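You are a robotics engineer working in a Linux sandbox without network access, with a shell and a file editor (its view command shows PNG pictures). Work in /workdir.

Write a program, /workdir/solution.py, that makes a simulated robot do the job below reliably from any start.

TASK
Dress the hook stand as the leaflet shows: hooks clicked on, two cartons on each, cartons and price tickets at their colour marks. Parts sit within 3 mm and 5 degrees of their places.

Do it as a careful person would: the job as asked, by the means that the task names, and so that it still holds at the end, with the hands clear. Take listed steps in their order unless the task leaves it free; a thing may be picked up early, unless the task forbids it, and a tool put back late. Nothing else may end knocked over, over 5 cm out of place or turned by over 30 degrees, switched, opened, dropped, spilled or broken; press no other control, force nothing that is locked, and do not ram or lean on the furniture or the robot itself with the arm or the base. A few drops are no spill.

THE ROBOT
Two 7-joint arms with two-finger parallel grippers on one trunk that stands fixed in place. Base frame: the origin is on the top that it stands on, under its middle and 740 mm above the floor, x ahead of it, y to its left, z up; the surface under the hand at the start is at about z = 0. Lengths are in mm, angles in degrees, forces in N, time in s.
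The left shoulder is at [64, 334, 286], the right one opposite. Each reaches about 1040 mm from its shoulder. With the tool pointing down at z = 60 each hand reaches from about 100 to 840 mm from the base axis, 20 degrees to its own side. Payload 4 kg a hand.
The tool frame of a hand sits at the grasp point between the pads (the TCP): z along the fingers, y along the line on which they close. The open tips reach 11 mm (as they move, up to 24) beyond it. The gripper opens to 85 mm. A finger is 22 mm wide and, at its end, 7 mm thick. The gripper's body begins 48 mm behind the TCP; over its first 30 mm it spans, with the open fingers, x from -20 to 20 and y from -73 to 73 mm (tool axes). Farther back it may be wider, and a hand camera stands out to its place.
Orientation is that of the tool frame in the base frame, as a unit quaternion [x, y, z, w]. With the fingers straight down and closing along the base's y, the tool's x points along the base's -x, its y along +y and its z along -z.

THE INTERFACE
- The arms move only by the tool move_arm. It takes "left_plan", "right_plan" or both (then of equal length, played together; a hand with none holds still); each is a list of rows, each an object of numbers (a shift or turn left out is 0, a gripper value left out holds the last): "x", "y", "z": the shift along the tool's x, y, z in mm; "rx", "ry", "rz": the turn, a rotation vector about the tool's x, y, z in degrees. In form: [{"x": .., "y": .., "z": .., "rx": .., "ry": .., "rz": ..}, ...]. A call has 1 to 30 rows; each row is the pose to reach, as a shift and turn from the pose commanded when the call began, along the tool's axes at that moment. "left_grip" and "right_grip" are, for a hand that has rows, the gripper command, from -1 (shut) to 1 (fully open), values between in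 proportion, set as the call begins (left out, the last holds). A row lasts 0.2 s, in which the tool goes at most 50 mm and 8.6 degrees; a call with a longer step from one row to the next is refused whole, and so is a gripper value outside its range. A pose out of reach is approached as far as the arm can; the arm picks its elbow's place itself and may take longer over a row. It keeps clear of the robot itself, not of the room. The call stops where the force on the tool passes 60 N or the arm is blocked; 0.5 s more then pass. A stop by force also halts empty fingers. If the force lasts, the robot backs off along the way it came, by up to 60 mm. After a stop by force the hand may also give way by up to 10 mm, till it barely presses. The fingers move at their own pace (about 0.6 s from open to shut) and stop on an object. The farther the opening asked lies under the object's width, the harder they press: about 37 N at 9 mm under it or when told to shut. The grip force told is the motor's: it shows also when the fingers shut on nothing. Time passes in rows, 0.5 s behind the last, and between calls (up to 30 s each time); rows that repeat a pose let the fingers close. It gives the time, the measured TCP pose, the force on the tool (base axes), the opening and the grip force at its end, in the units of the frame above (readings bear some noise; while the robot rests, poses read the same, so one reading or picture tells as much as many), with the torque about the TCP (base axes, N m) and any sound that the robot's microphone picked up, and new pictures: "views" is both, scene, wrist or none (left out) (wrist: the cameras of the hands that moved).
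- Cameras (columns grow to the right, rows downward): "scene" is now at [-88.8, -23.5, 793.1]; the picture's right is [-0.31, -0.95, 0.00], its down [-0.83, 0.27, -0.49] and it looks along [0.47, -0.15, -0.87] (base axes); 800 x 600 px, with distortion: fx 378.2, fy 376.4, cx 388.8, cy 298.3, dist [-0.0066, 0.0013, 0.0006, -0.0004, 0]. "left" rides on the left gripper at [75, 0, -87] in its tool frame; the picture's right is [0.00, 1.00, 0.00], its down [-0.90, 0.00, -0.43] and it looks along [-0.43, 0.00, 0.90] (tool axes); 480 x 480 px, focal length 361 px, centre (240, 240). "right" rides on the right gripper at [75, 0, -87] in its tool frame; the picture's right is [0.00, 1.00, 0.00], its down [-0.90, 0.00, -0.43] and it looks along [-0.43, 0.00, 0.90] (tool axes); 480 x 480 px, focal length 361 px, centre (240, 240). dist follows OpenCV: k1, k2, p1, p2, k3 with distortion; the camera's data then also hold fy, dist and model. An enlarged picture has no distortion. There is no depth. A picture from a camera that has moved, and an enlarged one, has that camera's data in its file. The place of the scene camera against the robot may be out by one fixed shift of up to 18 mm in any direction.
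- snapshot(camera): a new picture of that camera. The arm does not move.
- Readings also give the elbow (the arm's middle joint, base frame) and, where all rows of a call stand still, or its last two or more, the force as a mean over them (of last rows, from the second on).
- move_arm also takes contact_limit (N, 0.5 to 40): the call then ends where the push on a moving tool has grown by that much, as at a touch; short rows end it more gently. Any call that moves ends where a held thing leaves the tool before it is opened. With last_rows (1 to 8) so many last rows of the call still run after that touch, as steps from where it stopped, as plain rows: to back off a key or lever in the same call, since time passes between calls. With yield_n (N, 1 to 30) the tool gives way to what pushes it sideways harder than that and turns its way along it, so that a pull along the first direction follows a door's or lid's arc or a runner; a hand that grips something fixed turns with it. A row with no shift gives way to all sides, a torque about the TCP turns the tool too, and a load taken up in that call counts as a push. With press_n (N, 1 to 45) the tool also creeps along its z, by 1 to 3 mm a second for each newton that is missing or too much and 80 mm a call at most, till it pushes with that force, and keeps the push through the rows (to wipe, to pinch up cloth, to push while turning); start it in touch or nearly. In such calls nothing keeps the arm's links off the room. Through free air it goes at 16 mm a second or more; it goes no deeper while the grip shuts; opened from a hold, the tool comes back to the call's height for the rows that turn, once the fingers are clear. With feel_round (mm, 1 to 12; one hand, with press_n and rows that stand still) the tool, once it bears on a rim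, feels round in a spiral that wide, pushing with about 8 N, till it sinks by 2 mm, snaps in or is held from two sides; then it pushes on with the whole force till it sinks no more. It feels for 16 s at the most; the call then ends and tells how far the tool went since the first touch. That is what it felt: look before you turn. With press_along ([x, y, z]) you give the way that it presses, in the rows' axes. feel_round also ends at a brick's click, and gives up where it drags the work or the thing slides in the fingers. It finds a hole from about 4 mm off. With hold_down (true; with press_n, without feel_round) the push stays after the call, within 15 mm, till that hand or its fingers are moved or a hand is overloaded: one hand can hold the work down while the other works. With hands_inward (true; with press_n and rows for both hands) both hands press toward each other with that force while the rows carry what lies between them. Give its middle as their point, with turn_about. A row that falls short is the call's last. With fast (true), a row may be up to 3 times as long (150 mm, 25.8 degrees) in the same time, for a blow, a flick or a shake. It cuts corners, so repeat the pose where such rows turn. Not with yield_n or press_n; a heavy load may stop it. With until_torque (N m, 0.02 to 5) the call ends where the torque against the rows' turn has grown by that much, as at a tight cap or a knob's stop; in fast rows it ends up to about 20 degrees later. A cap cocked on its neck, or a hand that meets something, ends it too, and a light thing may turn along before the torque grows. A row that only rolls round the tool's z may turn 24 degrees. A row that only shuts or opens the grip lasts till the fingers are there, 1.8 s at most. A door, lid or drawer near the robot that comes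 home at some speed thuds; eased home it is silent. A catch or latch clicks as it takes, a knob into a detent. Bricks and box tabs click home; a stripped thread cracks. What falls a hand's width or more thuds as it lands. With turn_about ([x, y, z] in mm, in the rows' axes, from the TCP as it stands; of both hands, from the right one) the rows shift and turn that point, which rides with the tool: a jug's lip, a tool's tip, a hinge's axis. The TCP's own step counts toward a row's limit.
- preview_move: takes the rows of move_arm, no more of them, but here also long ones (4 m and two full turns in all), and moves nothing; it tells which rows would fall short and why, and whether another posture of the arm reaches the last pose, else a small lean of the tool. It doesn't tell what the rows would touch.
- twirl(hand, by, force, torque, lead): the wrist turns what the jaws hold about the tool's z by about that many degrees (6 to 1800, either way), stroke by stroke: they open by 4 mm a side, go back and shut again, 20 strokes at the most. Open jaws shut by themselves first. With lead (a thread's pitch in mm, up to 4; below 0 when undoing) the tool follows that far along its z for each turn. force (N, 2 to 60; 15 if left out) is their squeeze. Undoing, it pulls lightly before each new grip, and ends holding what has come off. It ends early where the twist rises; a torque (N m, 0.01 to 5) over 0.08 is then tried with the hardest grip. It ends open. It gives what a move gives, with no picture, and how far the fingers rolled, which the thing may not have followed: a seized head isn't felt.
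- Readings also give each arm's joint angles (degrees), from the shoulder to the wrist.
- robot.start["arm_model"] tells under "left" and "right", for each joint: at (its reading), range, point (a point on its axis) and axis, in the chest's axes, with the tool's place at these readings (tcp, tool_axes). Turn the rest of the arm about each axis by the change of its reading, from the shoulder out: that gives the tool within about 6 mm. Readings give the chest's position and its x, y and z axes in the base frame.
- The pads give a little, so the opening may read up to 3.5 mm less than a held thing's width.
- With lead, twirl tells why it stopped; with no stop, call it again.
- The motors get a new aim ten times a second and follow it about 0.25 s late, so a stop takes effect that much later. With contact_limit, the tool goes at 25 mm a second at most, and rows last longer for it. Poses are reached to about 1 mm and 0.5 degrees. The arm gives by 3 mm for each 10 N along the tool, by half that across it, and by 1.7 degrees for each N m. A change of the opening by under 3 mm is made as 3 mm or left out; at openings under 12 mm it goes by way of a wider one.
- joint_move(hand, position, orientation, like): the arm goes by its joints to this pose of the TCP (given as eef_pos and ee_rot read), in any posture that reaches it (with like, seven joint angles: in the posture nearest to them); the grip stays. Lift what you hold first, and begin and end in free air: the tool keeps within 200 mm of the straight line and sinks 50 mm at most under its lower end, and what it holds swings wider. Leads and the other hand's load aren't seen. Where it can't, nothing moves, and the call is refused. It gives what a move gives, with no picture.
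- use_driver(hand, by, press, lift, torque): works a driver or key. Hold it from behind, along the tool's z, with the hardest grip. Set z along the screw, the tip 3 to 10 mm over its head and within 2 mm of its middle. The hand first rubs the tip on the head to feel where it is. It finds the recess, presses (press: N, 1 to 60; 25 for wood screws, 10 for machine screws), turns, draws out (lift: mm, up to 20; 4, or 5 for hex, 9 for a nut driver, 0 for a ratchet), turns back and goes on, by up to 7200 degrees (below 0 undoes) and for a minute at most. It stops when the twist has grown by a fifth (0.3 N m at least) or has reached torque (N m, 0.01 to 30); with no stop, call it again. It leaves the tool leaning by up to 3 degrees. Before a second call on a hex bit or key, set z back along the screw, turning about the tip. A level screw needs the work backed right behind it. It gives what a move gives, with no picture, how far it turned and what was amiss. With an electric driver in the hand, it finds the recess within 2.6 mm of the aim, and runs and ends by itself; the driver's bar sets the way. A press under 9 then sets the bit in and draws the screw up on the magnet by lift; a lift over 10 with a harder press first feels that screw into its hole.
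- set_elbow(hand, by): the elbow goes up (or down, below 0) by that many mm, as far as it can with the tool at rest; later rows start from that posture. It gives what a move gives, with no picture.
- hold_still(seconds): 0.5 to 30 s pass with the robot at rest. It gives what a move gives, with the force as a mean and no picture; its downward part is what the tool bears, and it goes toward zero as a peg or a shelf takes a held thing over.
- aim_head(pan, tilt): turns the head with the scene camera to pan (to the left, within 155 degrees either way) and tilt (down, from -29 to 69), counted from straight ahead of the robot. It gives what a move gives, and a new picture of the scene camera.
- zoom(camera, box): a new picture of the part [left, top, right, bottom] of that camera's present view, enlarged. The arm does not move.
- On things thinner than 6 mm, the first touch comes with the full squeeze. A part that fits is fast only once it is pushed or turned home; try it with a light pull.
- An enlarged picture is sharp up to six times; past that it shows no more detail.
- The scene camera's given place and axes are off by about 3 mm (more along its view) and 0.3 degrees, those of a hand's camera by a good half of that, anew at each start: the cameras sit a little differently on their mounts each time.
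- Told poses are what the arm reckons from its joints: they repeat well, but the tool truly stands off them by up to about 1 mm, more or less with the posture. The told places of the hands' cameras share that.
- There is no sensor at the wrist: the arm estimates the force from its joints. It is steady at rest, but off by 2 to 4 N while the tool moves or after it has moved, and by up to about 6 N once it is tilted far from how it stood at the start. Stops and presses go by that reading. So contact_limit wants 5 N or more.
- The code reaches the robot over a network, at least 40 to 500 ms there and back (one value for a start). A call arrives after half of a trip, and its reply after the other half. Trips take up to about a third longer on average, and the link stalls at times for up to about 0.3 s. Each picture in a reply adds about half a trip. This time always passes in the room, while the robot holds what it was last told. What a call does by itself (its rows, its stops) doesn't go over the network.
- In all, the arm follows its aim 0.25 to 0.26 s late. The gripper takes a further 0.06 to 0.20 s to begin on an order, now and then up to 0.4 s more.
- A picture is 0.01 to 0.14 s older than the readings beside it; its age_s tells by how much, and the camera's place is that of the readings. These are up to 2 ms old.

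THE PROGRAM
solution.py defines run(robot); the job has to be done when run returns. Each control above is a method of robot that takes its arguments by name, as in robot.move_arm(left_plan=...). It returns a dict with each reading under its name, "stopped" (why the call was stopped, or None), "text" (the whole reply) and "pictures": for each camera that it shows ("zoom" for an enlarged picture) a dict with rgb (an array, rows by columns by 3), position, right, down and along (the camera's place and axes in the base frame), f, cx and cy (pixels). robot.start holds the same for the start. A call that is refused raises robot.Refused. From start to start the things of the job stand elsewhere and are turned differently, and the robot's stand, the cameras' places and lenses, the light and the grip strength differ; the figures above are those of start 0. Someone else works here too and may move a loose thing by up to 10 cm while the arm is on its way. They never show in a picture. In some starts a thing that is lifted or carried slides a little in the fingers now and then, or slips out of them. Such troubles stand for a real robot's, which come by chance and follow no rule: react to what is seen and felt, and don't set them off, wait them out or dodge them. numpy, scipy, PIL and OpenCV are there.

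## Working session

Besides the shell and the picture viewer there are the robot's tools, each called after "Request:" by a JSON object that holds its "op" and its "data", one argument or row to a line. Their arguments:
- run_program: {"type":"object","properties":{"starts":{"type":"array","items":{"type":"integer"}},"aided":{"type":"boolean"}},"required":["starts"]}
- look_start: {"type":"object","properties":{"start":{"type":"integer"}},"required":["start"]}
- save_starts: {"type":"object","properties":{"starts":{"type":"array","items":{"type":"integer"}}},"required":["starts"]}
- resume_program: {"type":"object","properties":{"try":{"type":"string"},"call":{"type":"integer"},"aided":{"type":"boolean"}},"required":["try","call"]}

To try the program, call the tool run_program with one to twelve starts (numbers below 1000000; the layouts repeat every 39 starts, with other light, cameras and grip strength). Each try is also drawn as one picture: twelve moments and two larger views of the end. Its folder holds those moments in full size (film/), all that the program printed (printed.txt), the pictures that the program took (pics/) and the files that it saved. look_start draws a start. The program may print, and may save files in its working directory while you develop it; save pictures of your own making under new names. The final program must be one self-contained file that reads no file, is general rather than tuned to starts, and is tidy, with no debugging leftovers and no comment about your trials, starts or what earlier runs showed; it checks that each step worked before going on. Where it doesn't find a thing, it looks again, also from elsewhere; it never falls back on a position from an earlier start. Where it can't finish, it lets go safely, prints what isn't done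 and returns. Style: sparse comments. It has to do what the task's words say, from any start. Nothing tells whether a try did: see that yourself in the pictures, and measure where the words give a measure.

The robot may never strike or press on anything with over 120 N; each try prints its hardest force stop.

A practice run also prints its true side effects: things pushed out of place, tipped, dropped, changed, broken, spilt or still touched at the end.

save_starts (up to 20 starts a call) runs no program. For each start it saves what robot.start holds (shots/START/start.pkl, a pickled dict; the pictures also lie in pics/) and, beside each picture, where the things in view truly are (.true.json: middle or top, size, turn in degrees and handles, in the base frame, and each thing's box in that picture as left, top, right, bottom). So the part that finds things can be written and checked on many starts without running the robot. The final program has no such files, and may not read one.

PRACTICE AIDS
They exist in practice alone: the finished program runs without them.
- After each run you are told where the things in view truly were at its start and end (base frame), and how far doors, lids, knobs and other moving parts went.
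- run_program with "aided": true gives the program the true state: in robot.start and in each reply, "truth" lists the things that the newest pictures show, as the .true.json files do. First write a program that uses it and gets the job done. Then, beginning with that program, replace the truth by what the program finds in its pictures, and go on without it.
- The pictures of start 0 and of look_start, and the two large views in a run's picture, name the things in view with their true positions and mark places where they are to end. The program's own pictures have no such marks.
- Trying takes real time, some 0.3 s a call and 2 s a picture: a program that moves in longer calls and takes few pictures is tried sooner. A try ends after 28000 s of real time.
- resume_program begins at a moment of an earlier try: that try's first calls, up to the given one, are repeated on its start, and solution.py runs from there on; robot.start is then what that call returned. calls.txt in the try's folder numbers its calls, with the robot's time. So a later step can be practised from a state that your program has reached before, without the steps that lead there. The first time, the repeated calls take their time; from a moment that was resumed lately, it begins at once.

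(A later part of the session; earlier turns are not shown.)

View /tmp/m/a101.png

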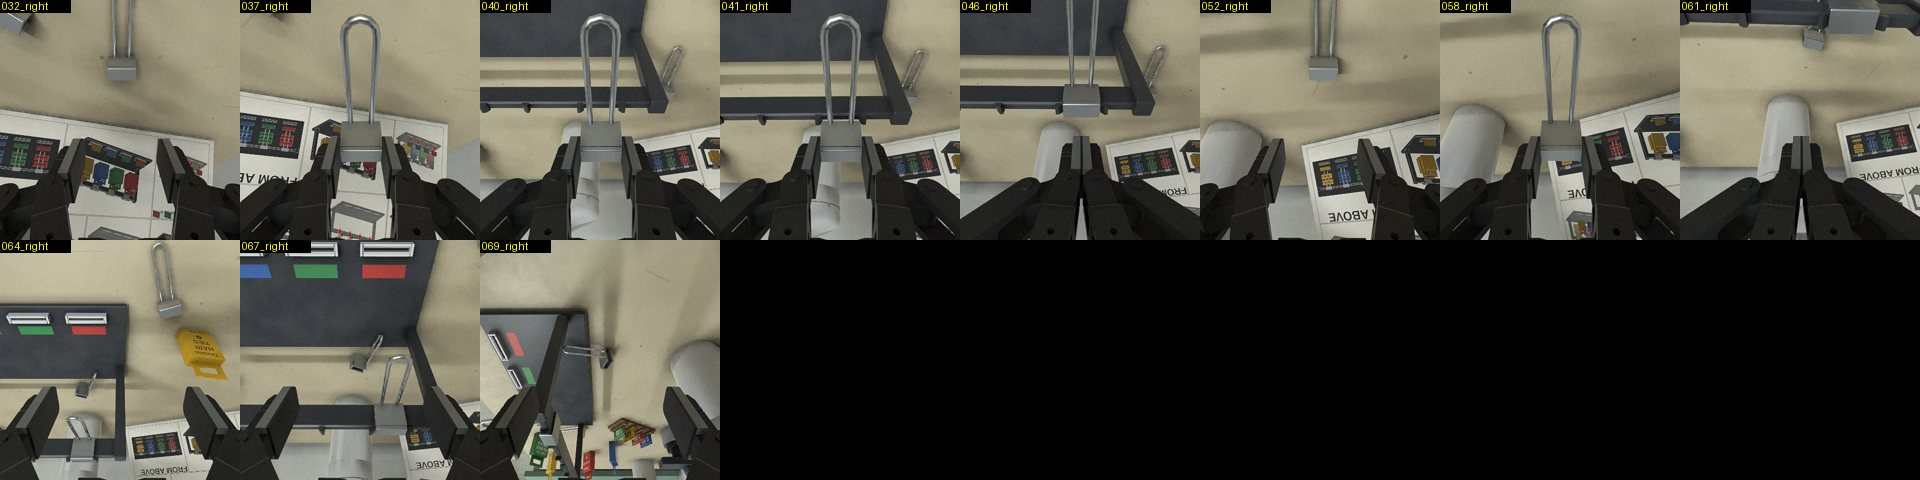

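View /tmp/m/b101.png

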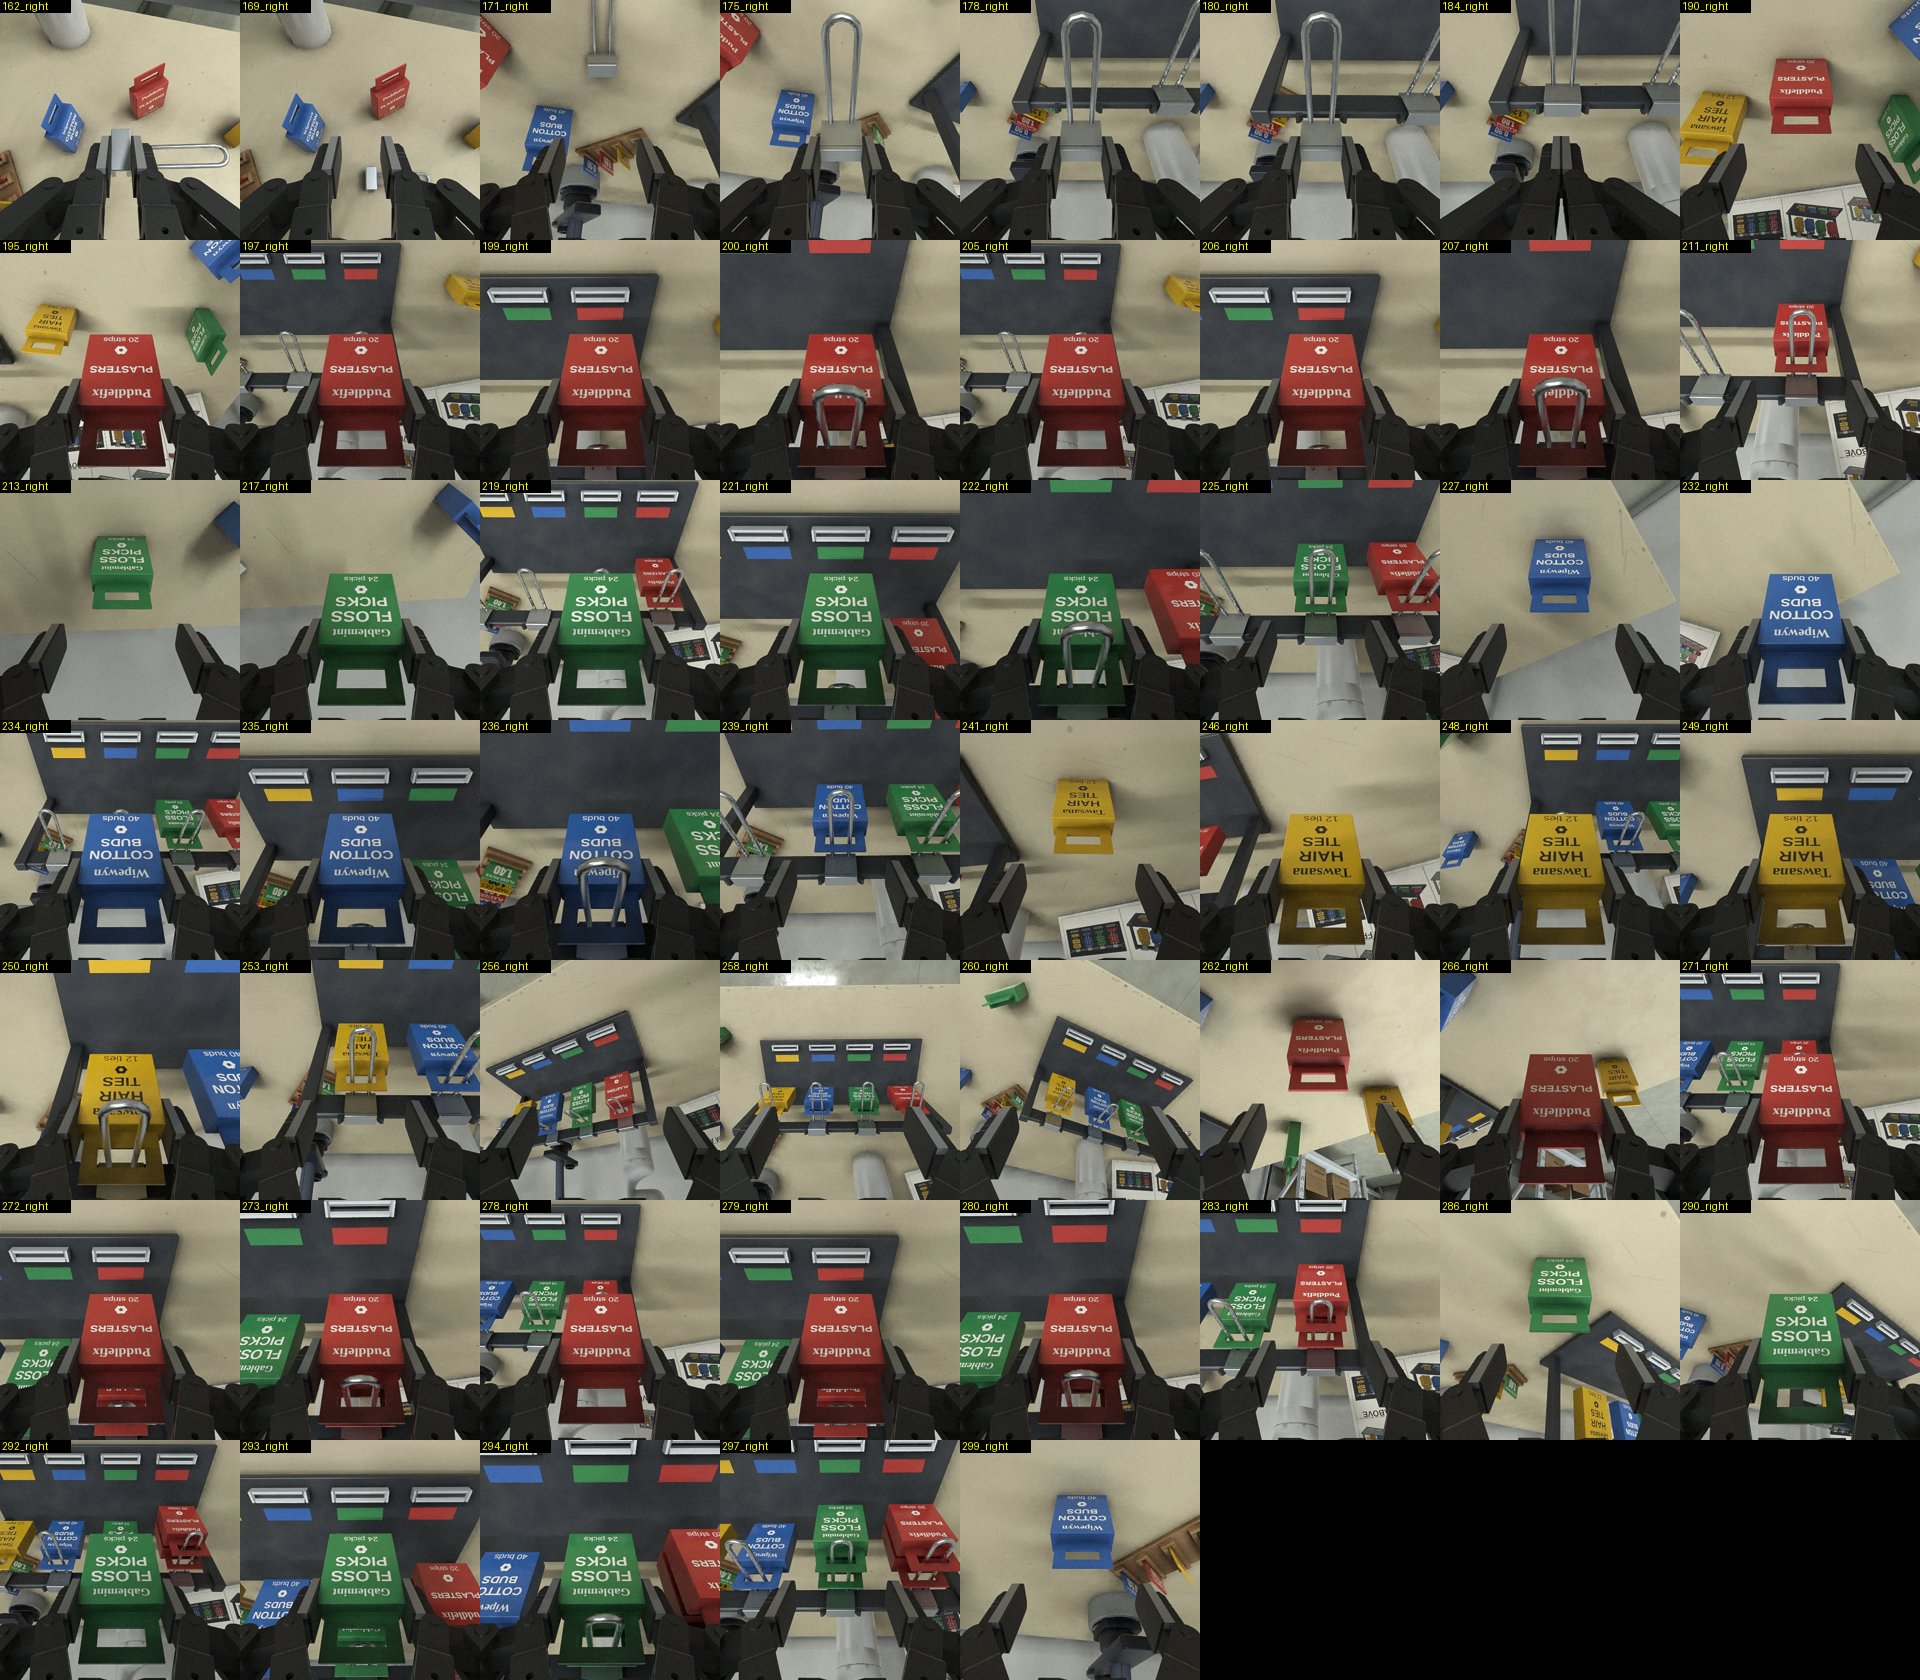

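View /tmp/m/c101.png

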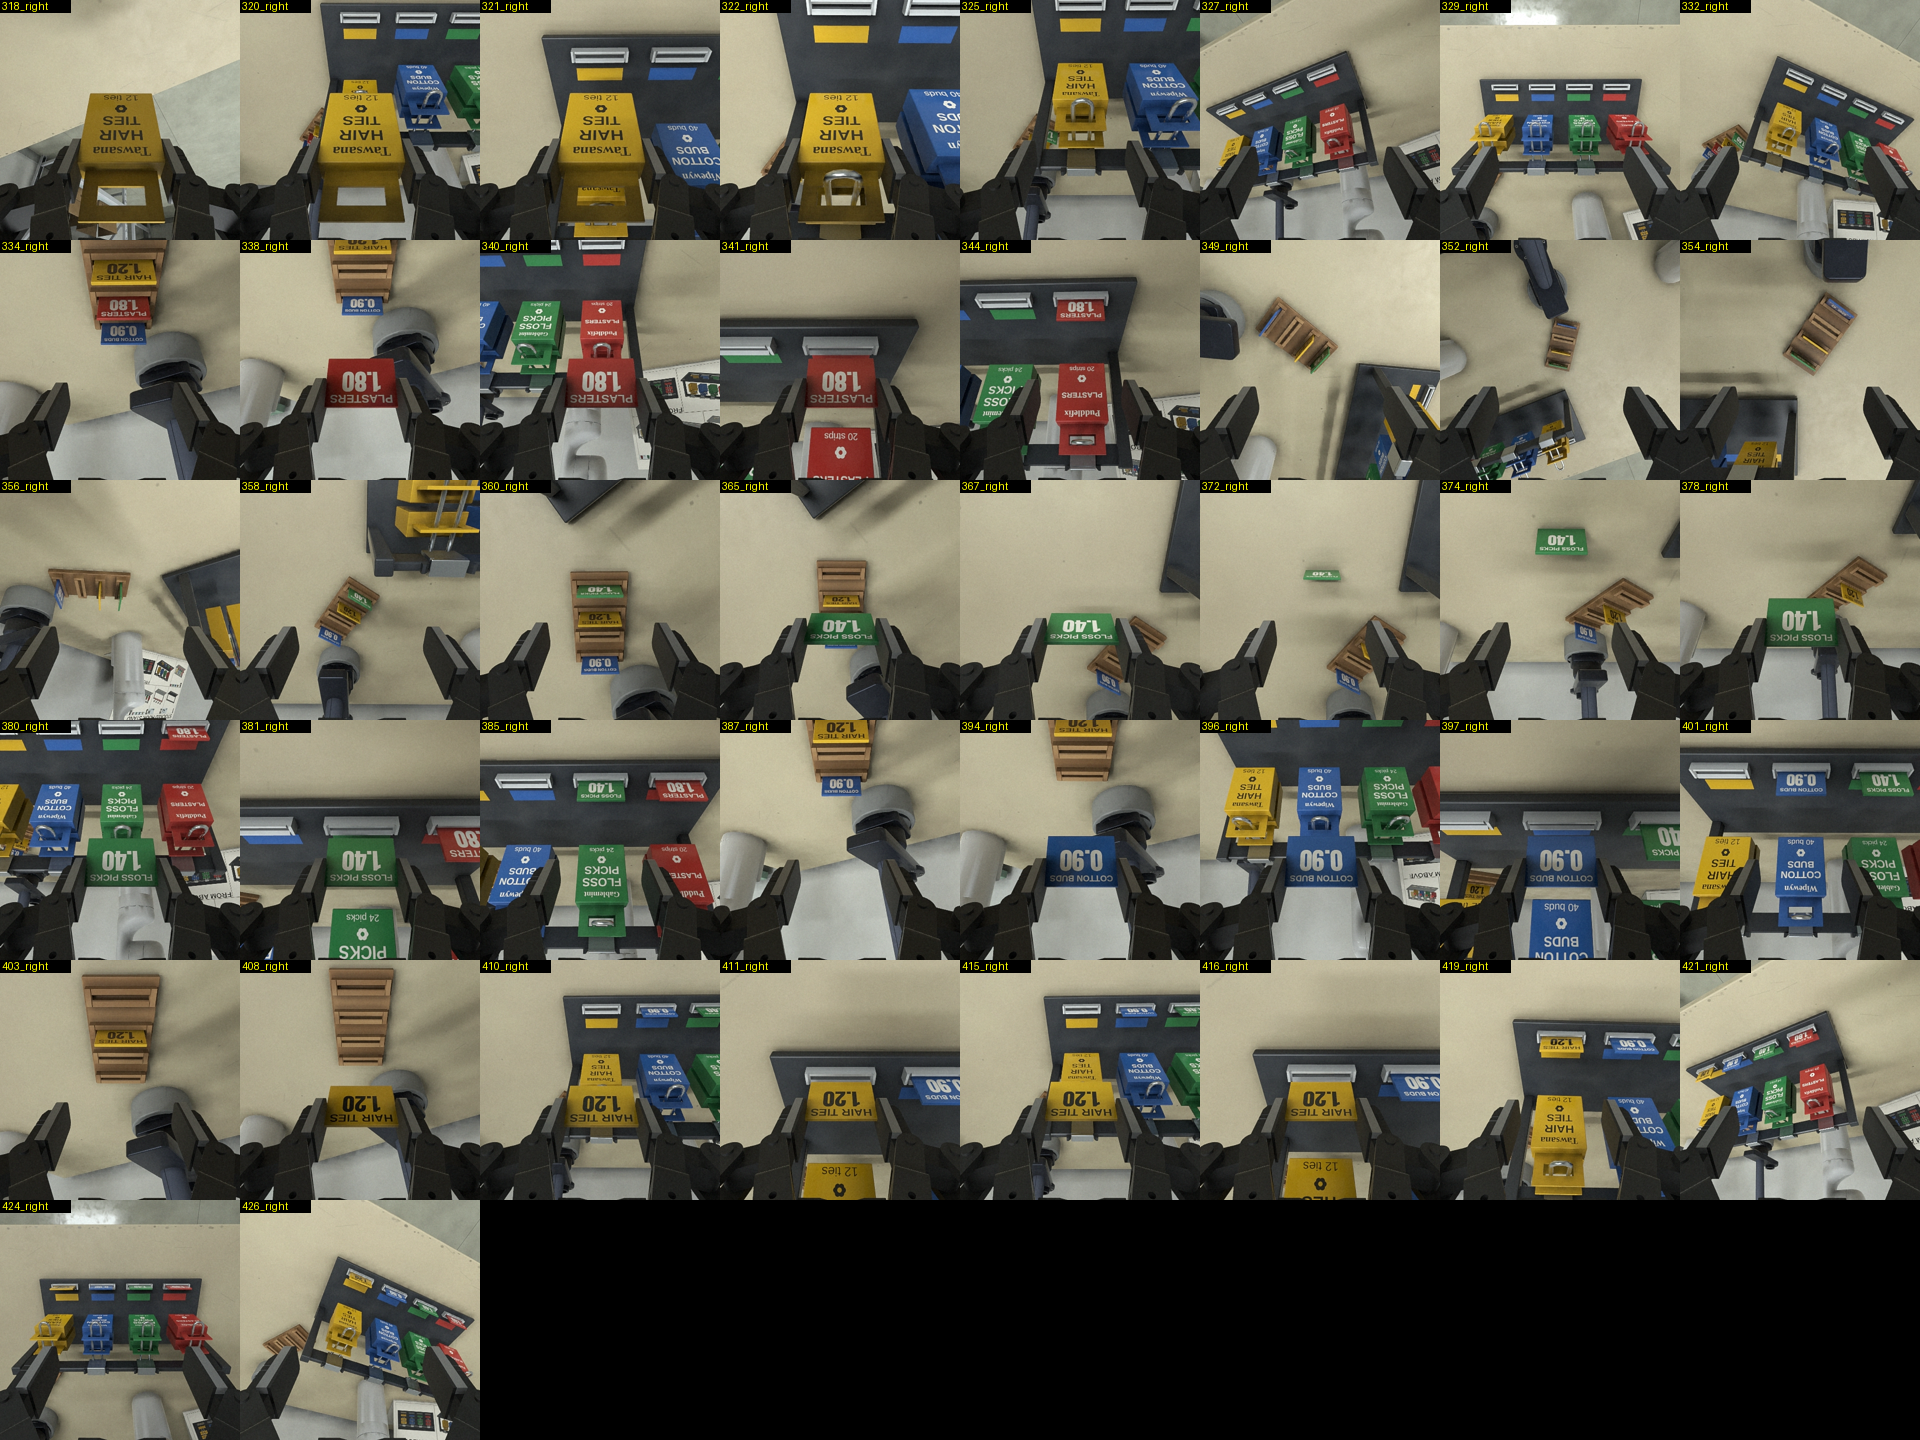

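View /tmp/m/a102.png

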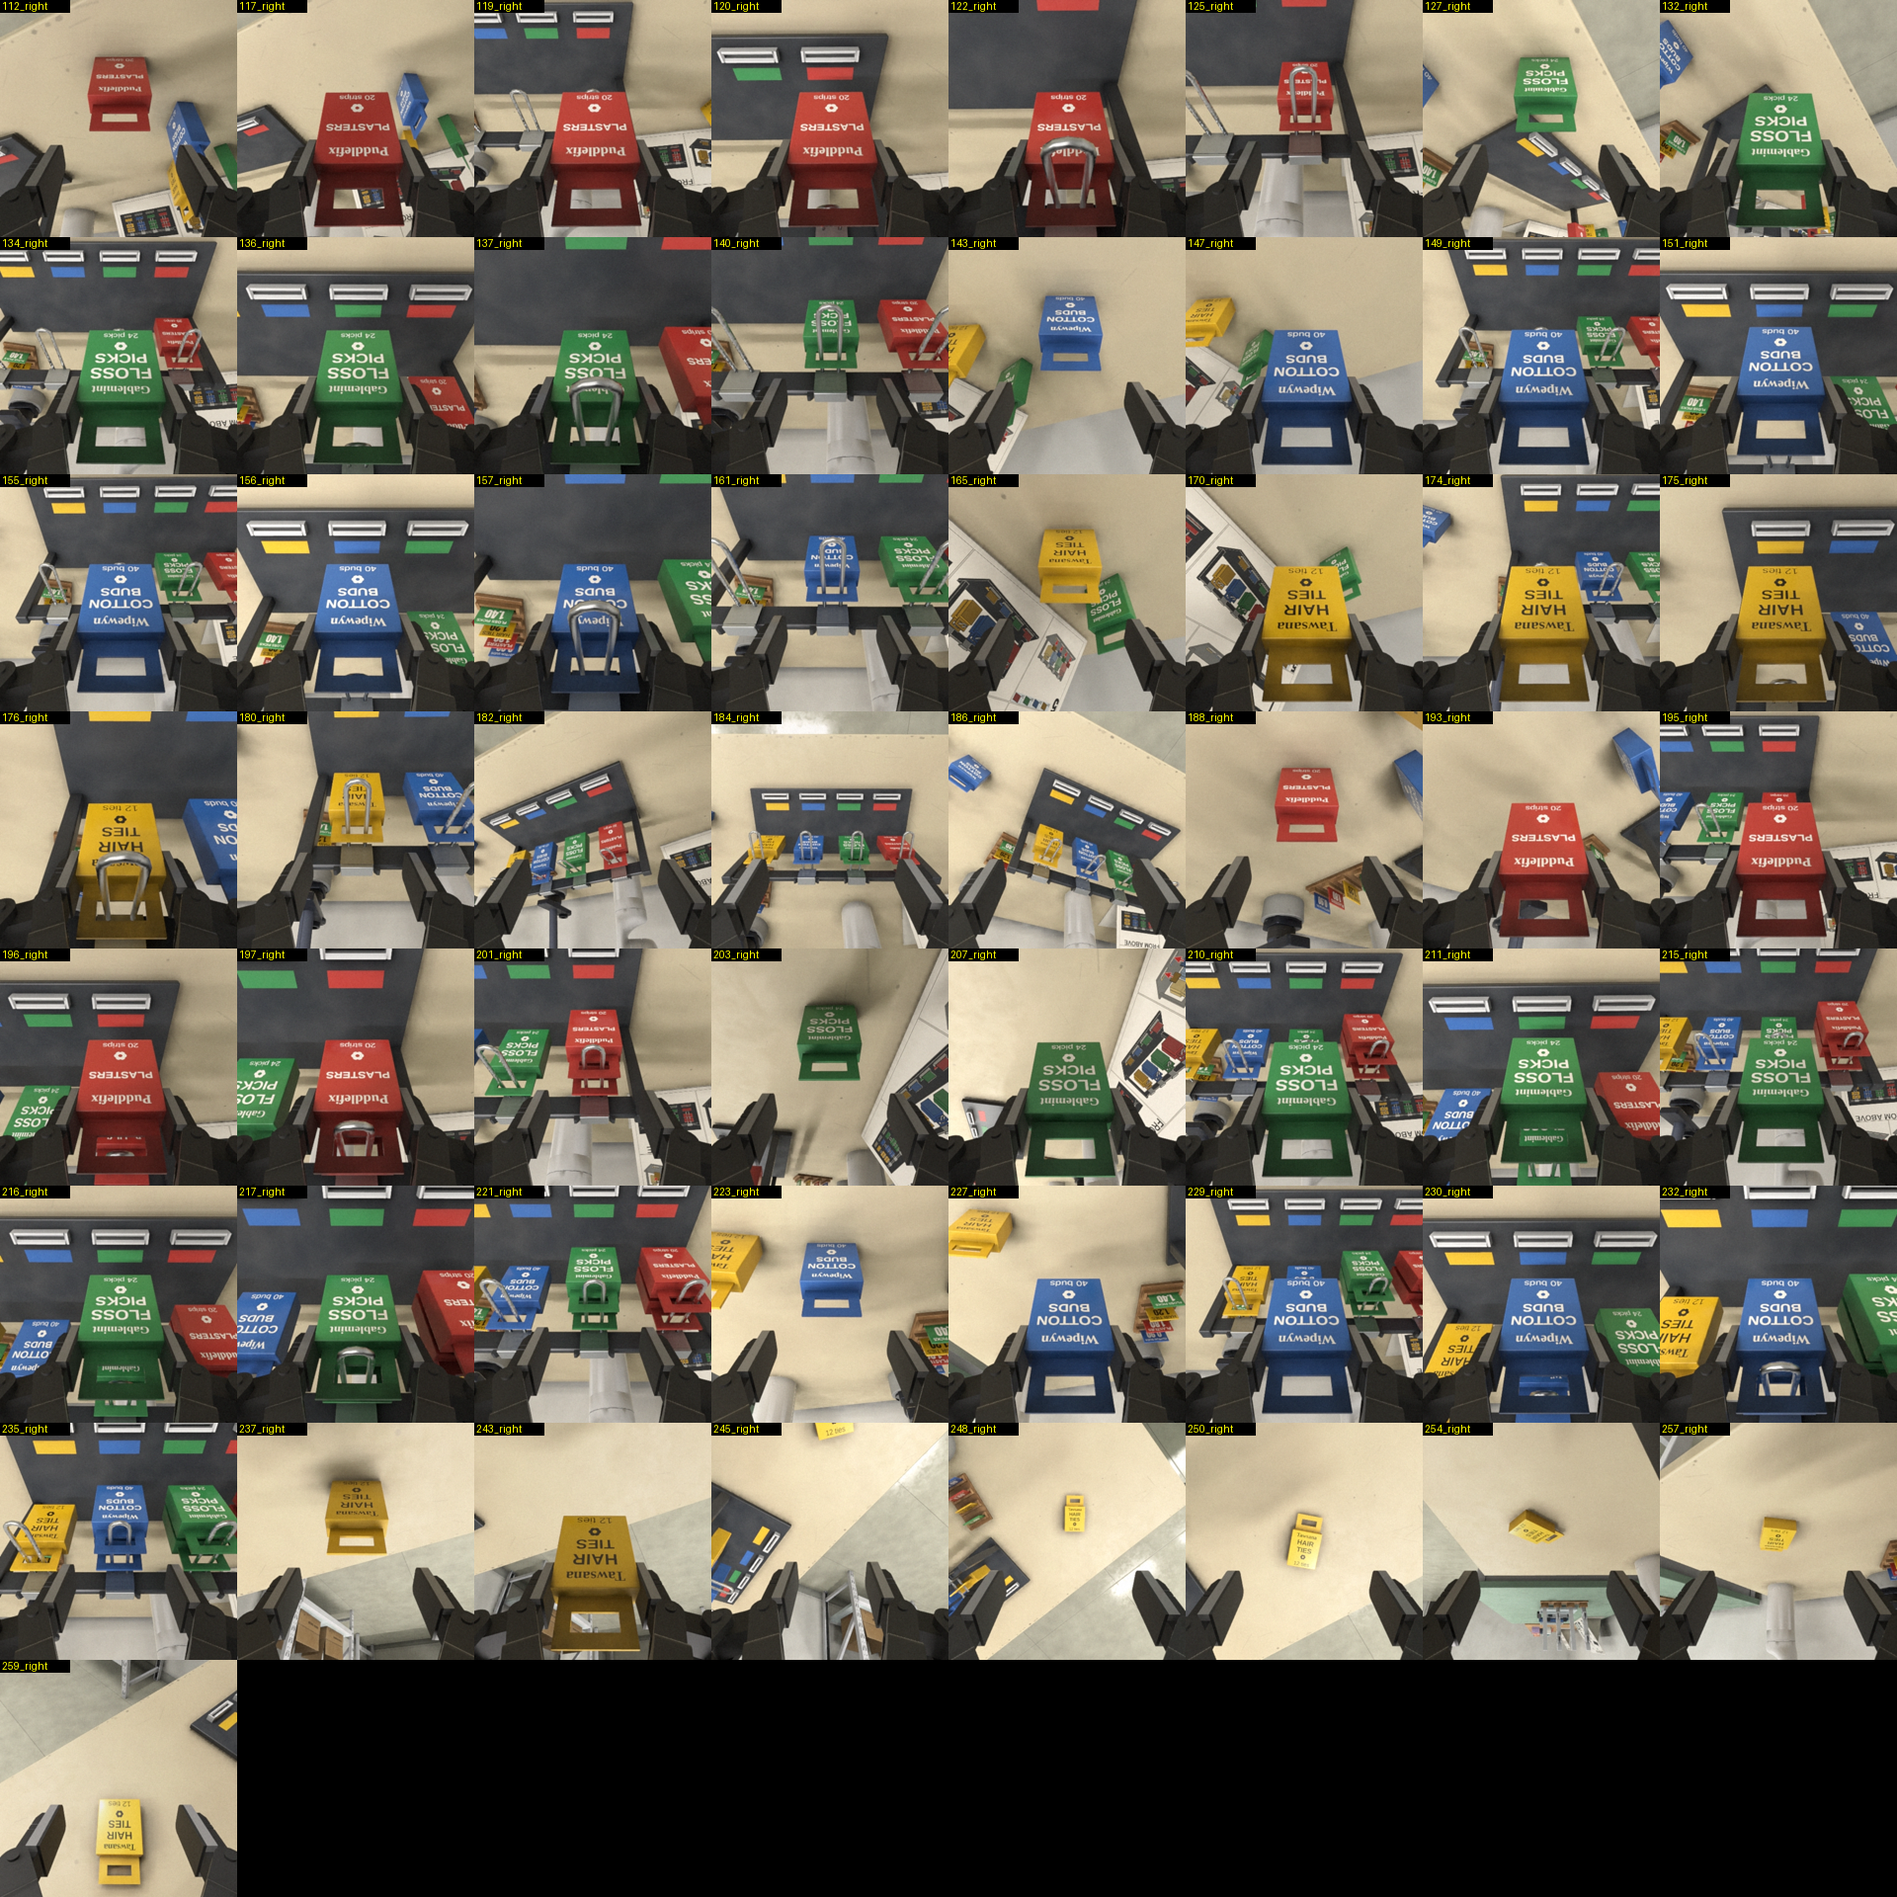

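View /tmp/m/b102.png

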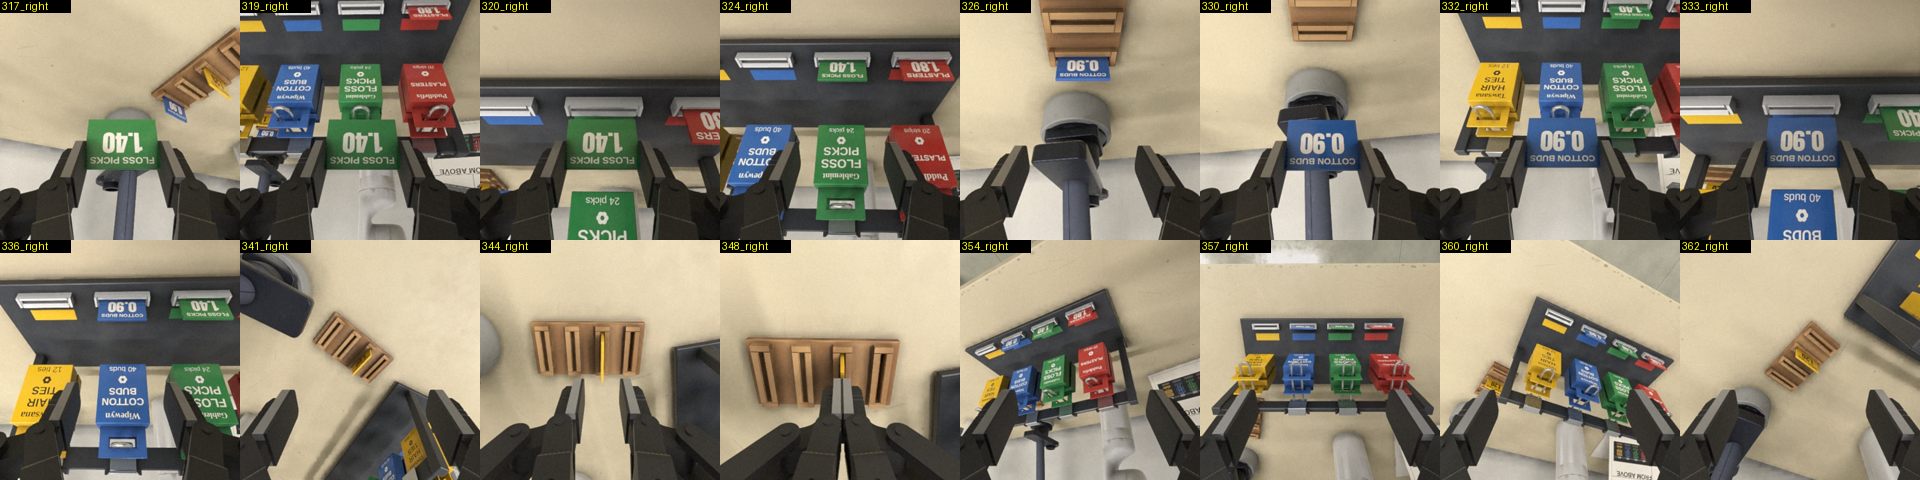

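View /tmp/m/a104.png

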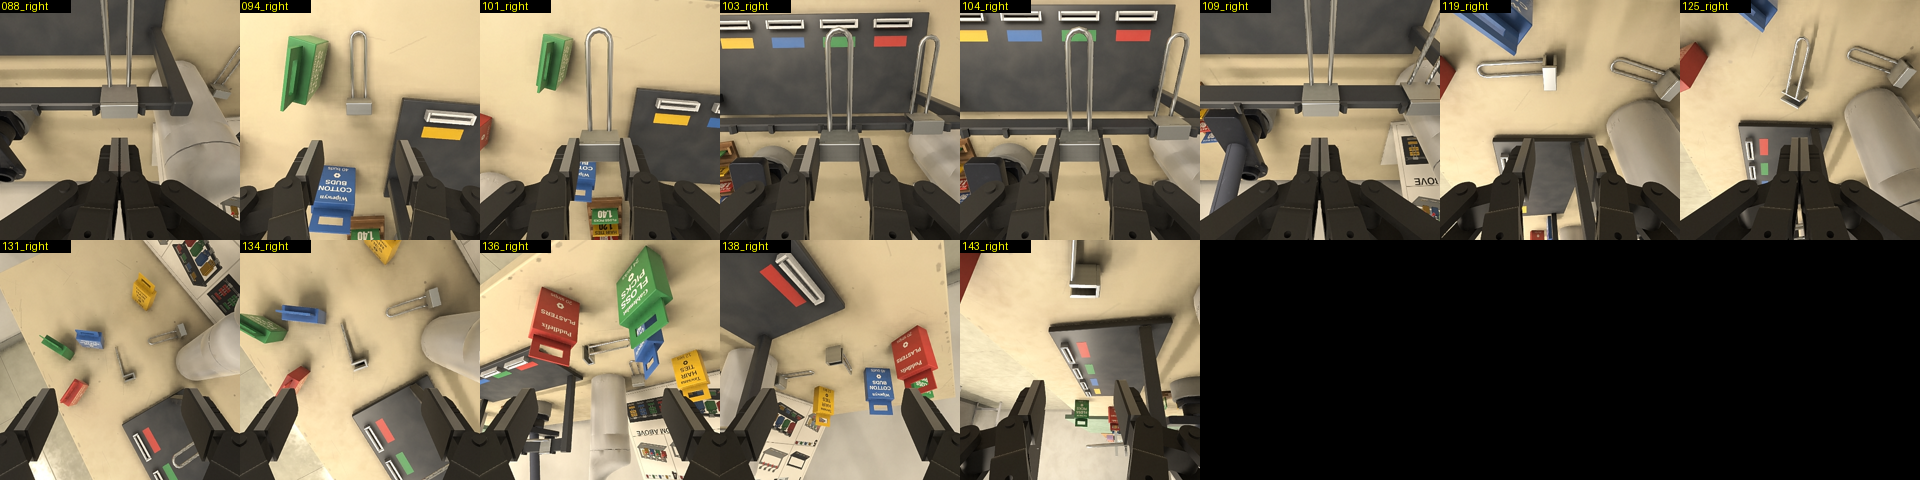

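View /tmp/m/a109.png

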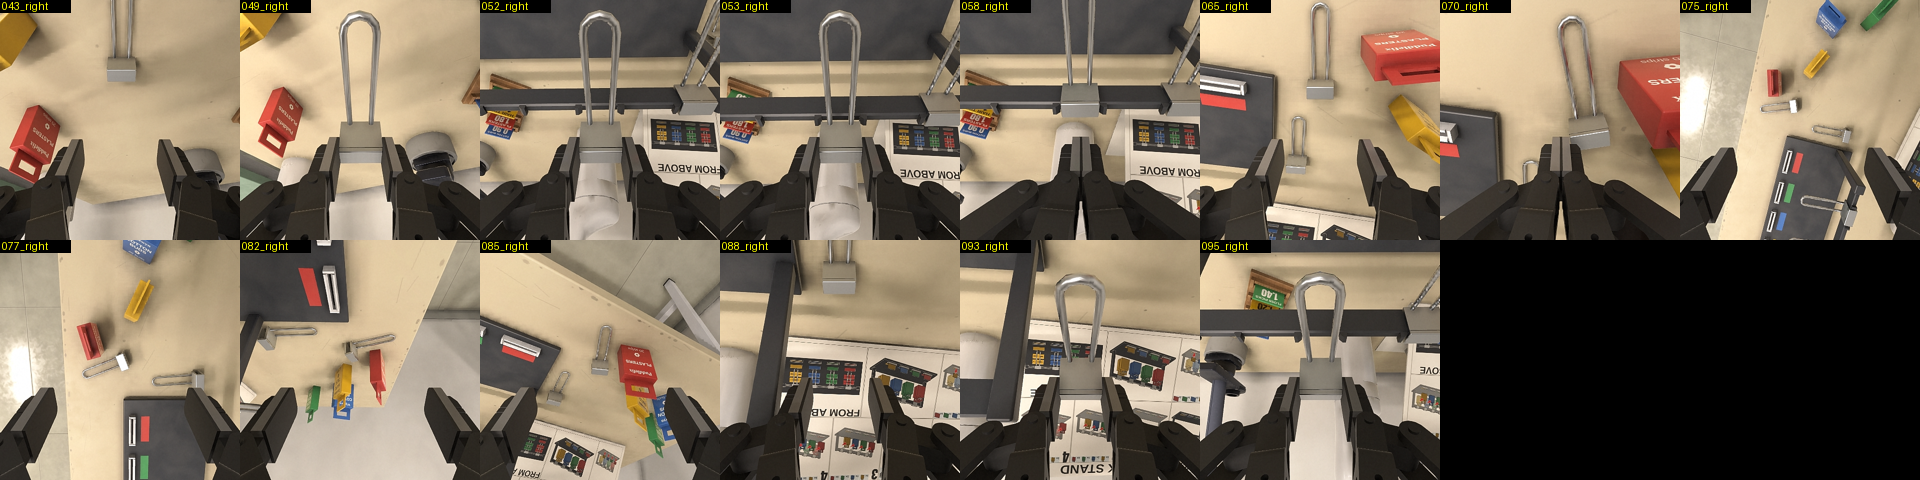

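View /tmp/m/b109.png

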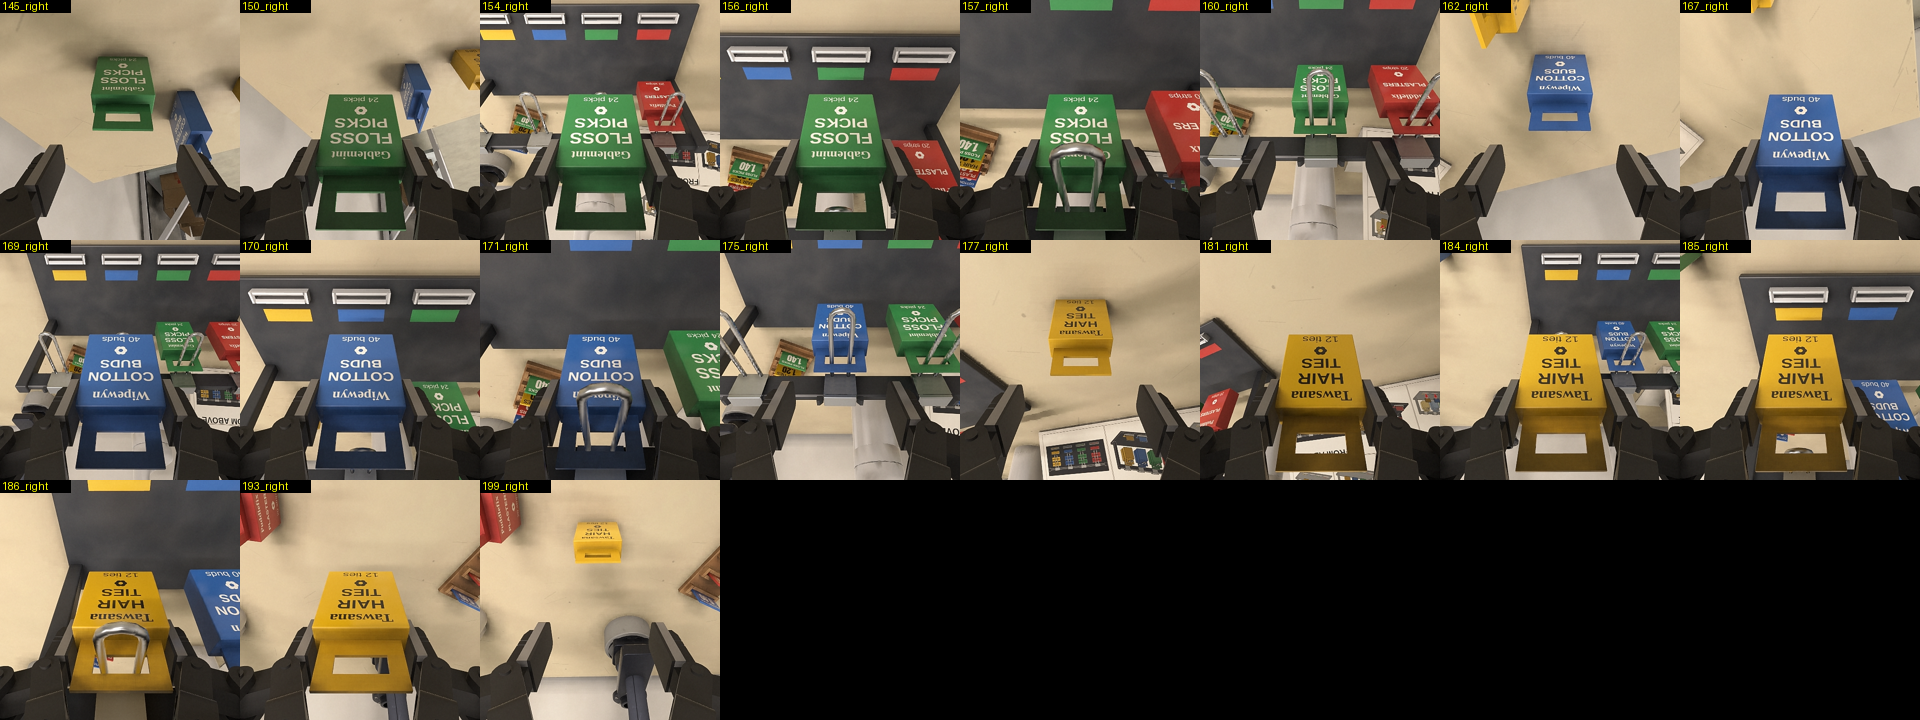

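View /tmp/m/c109.png

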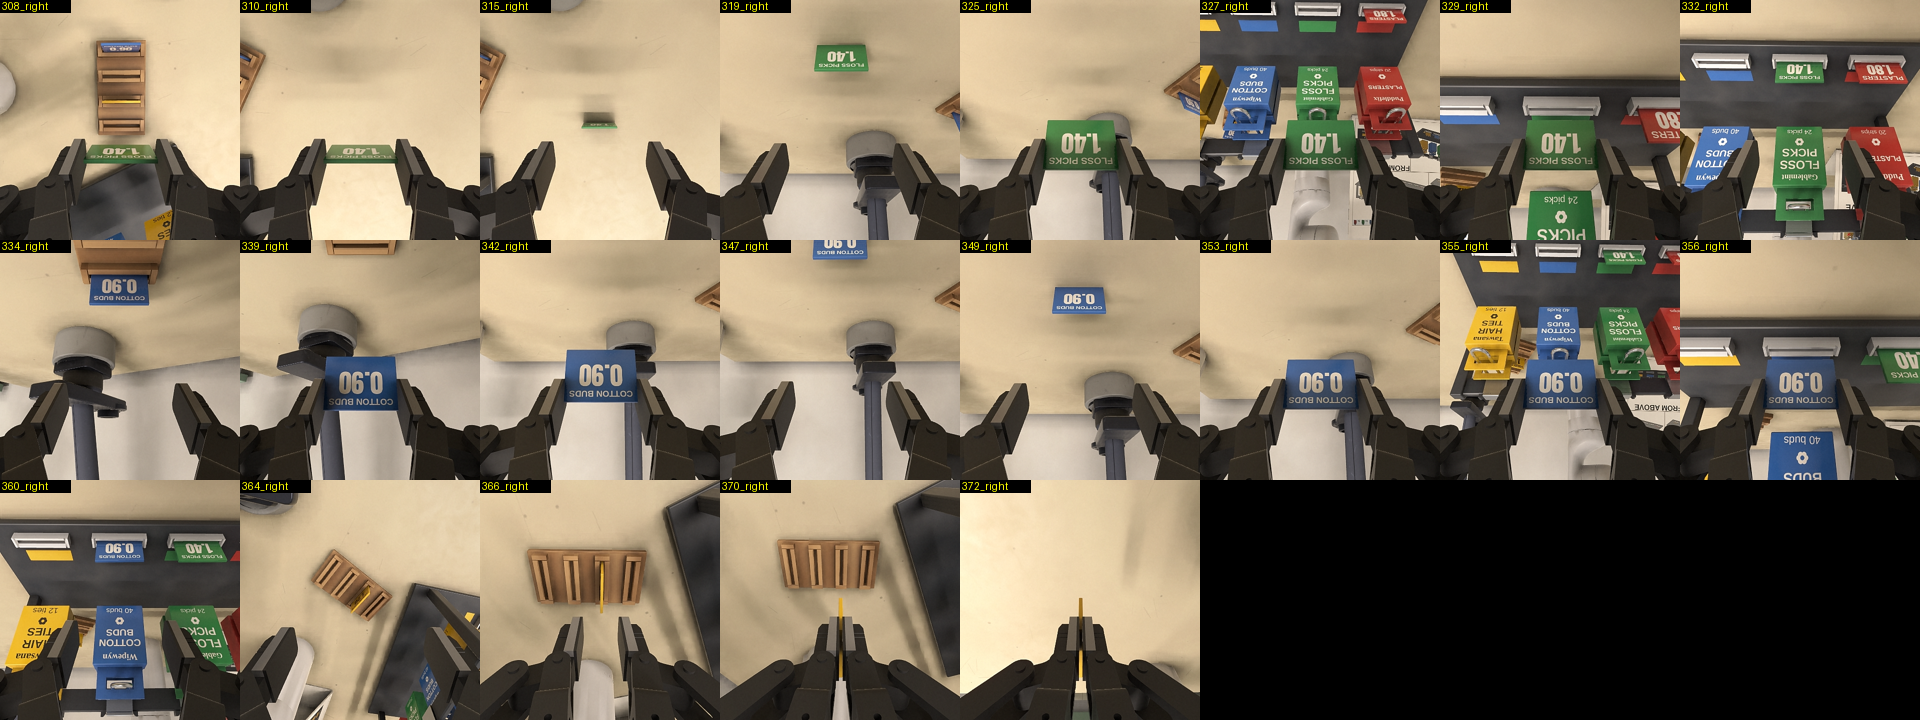

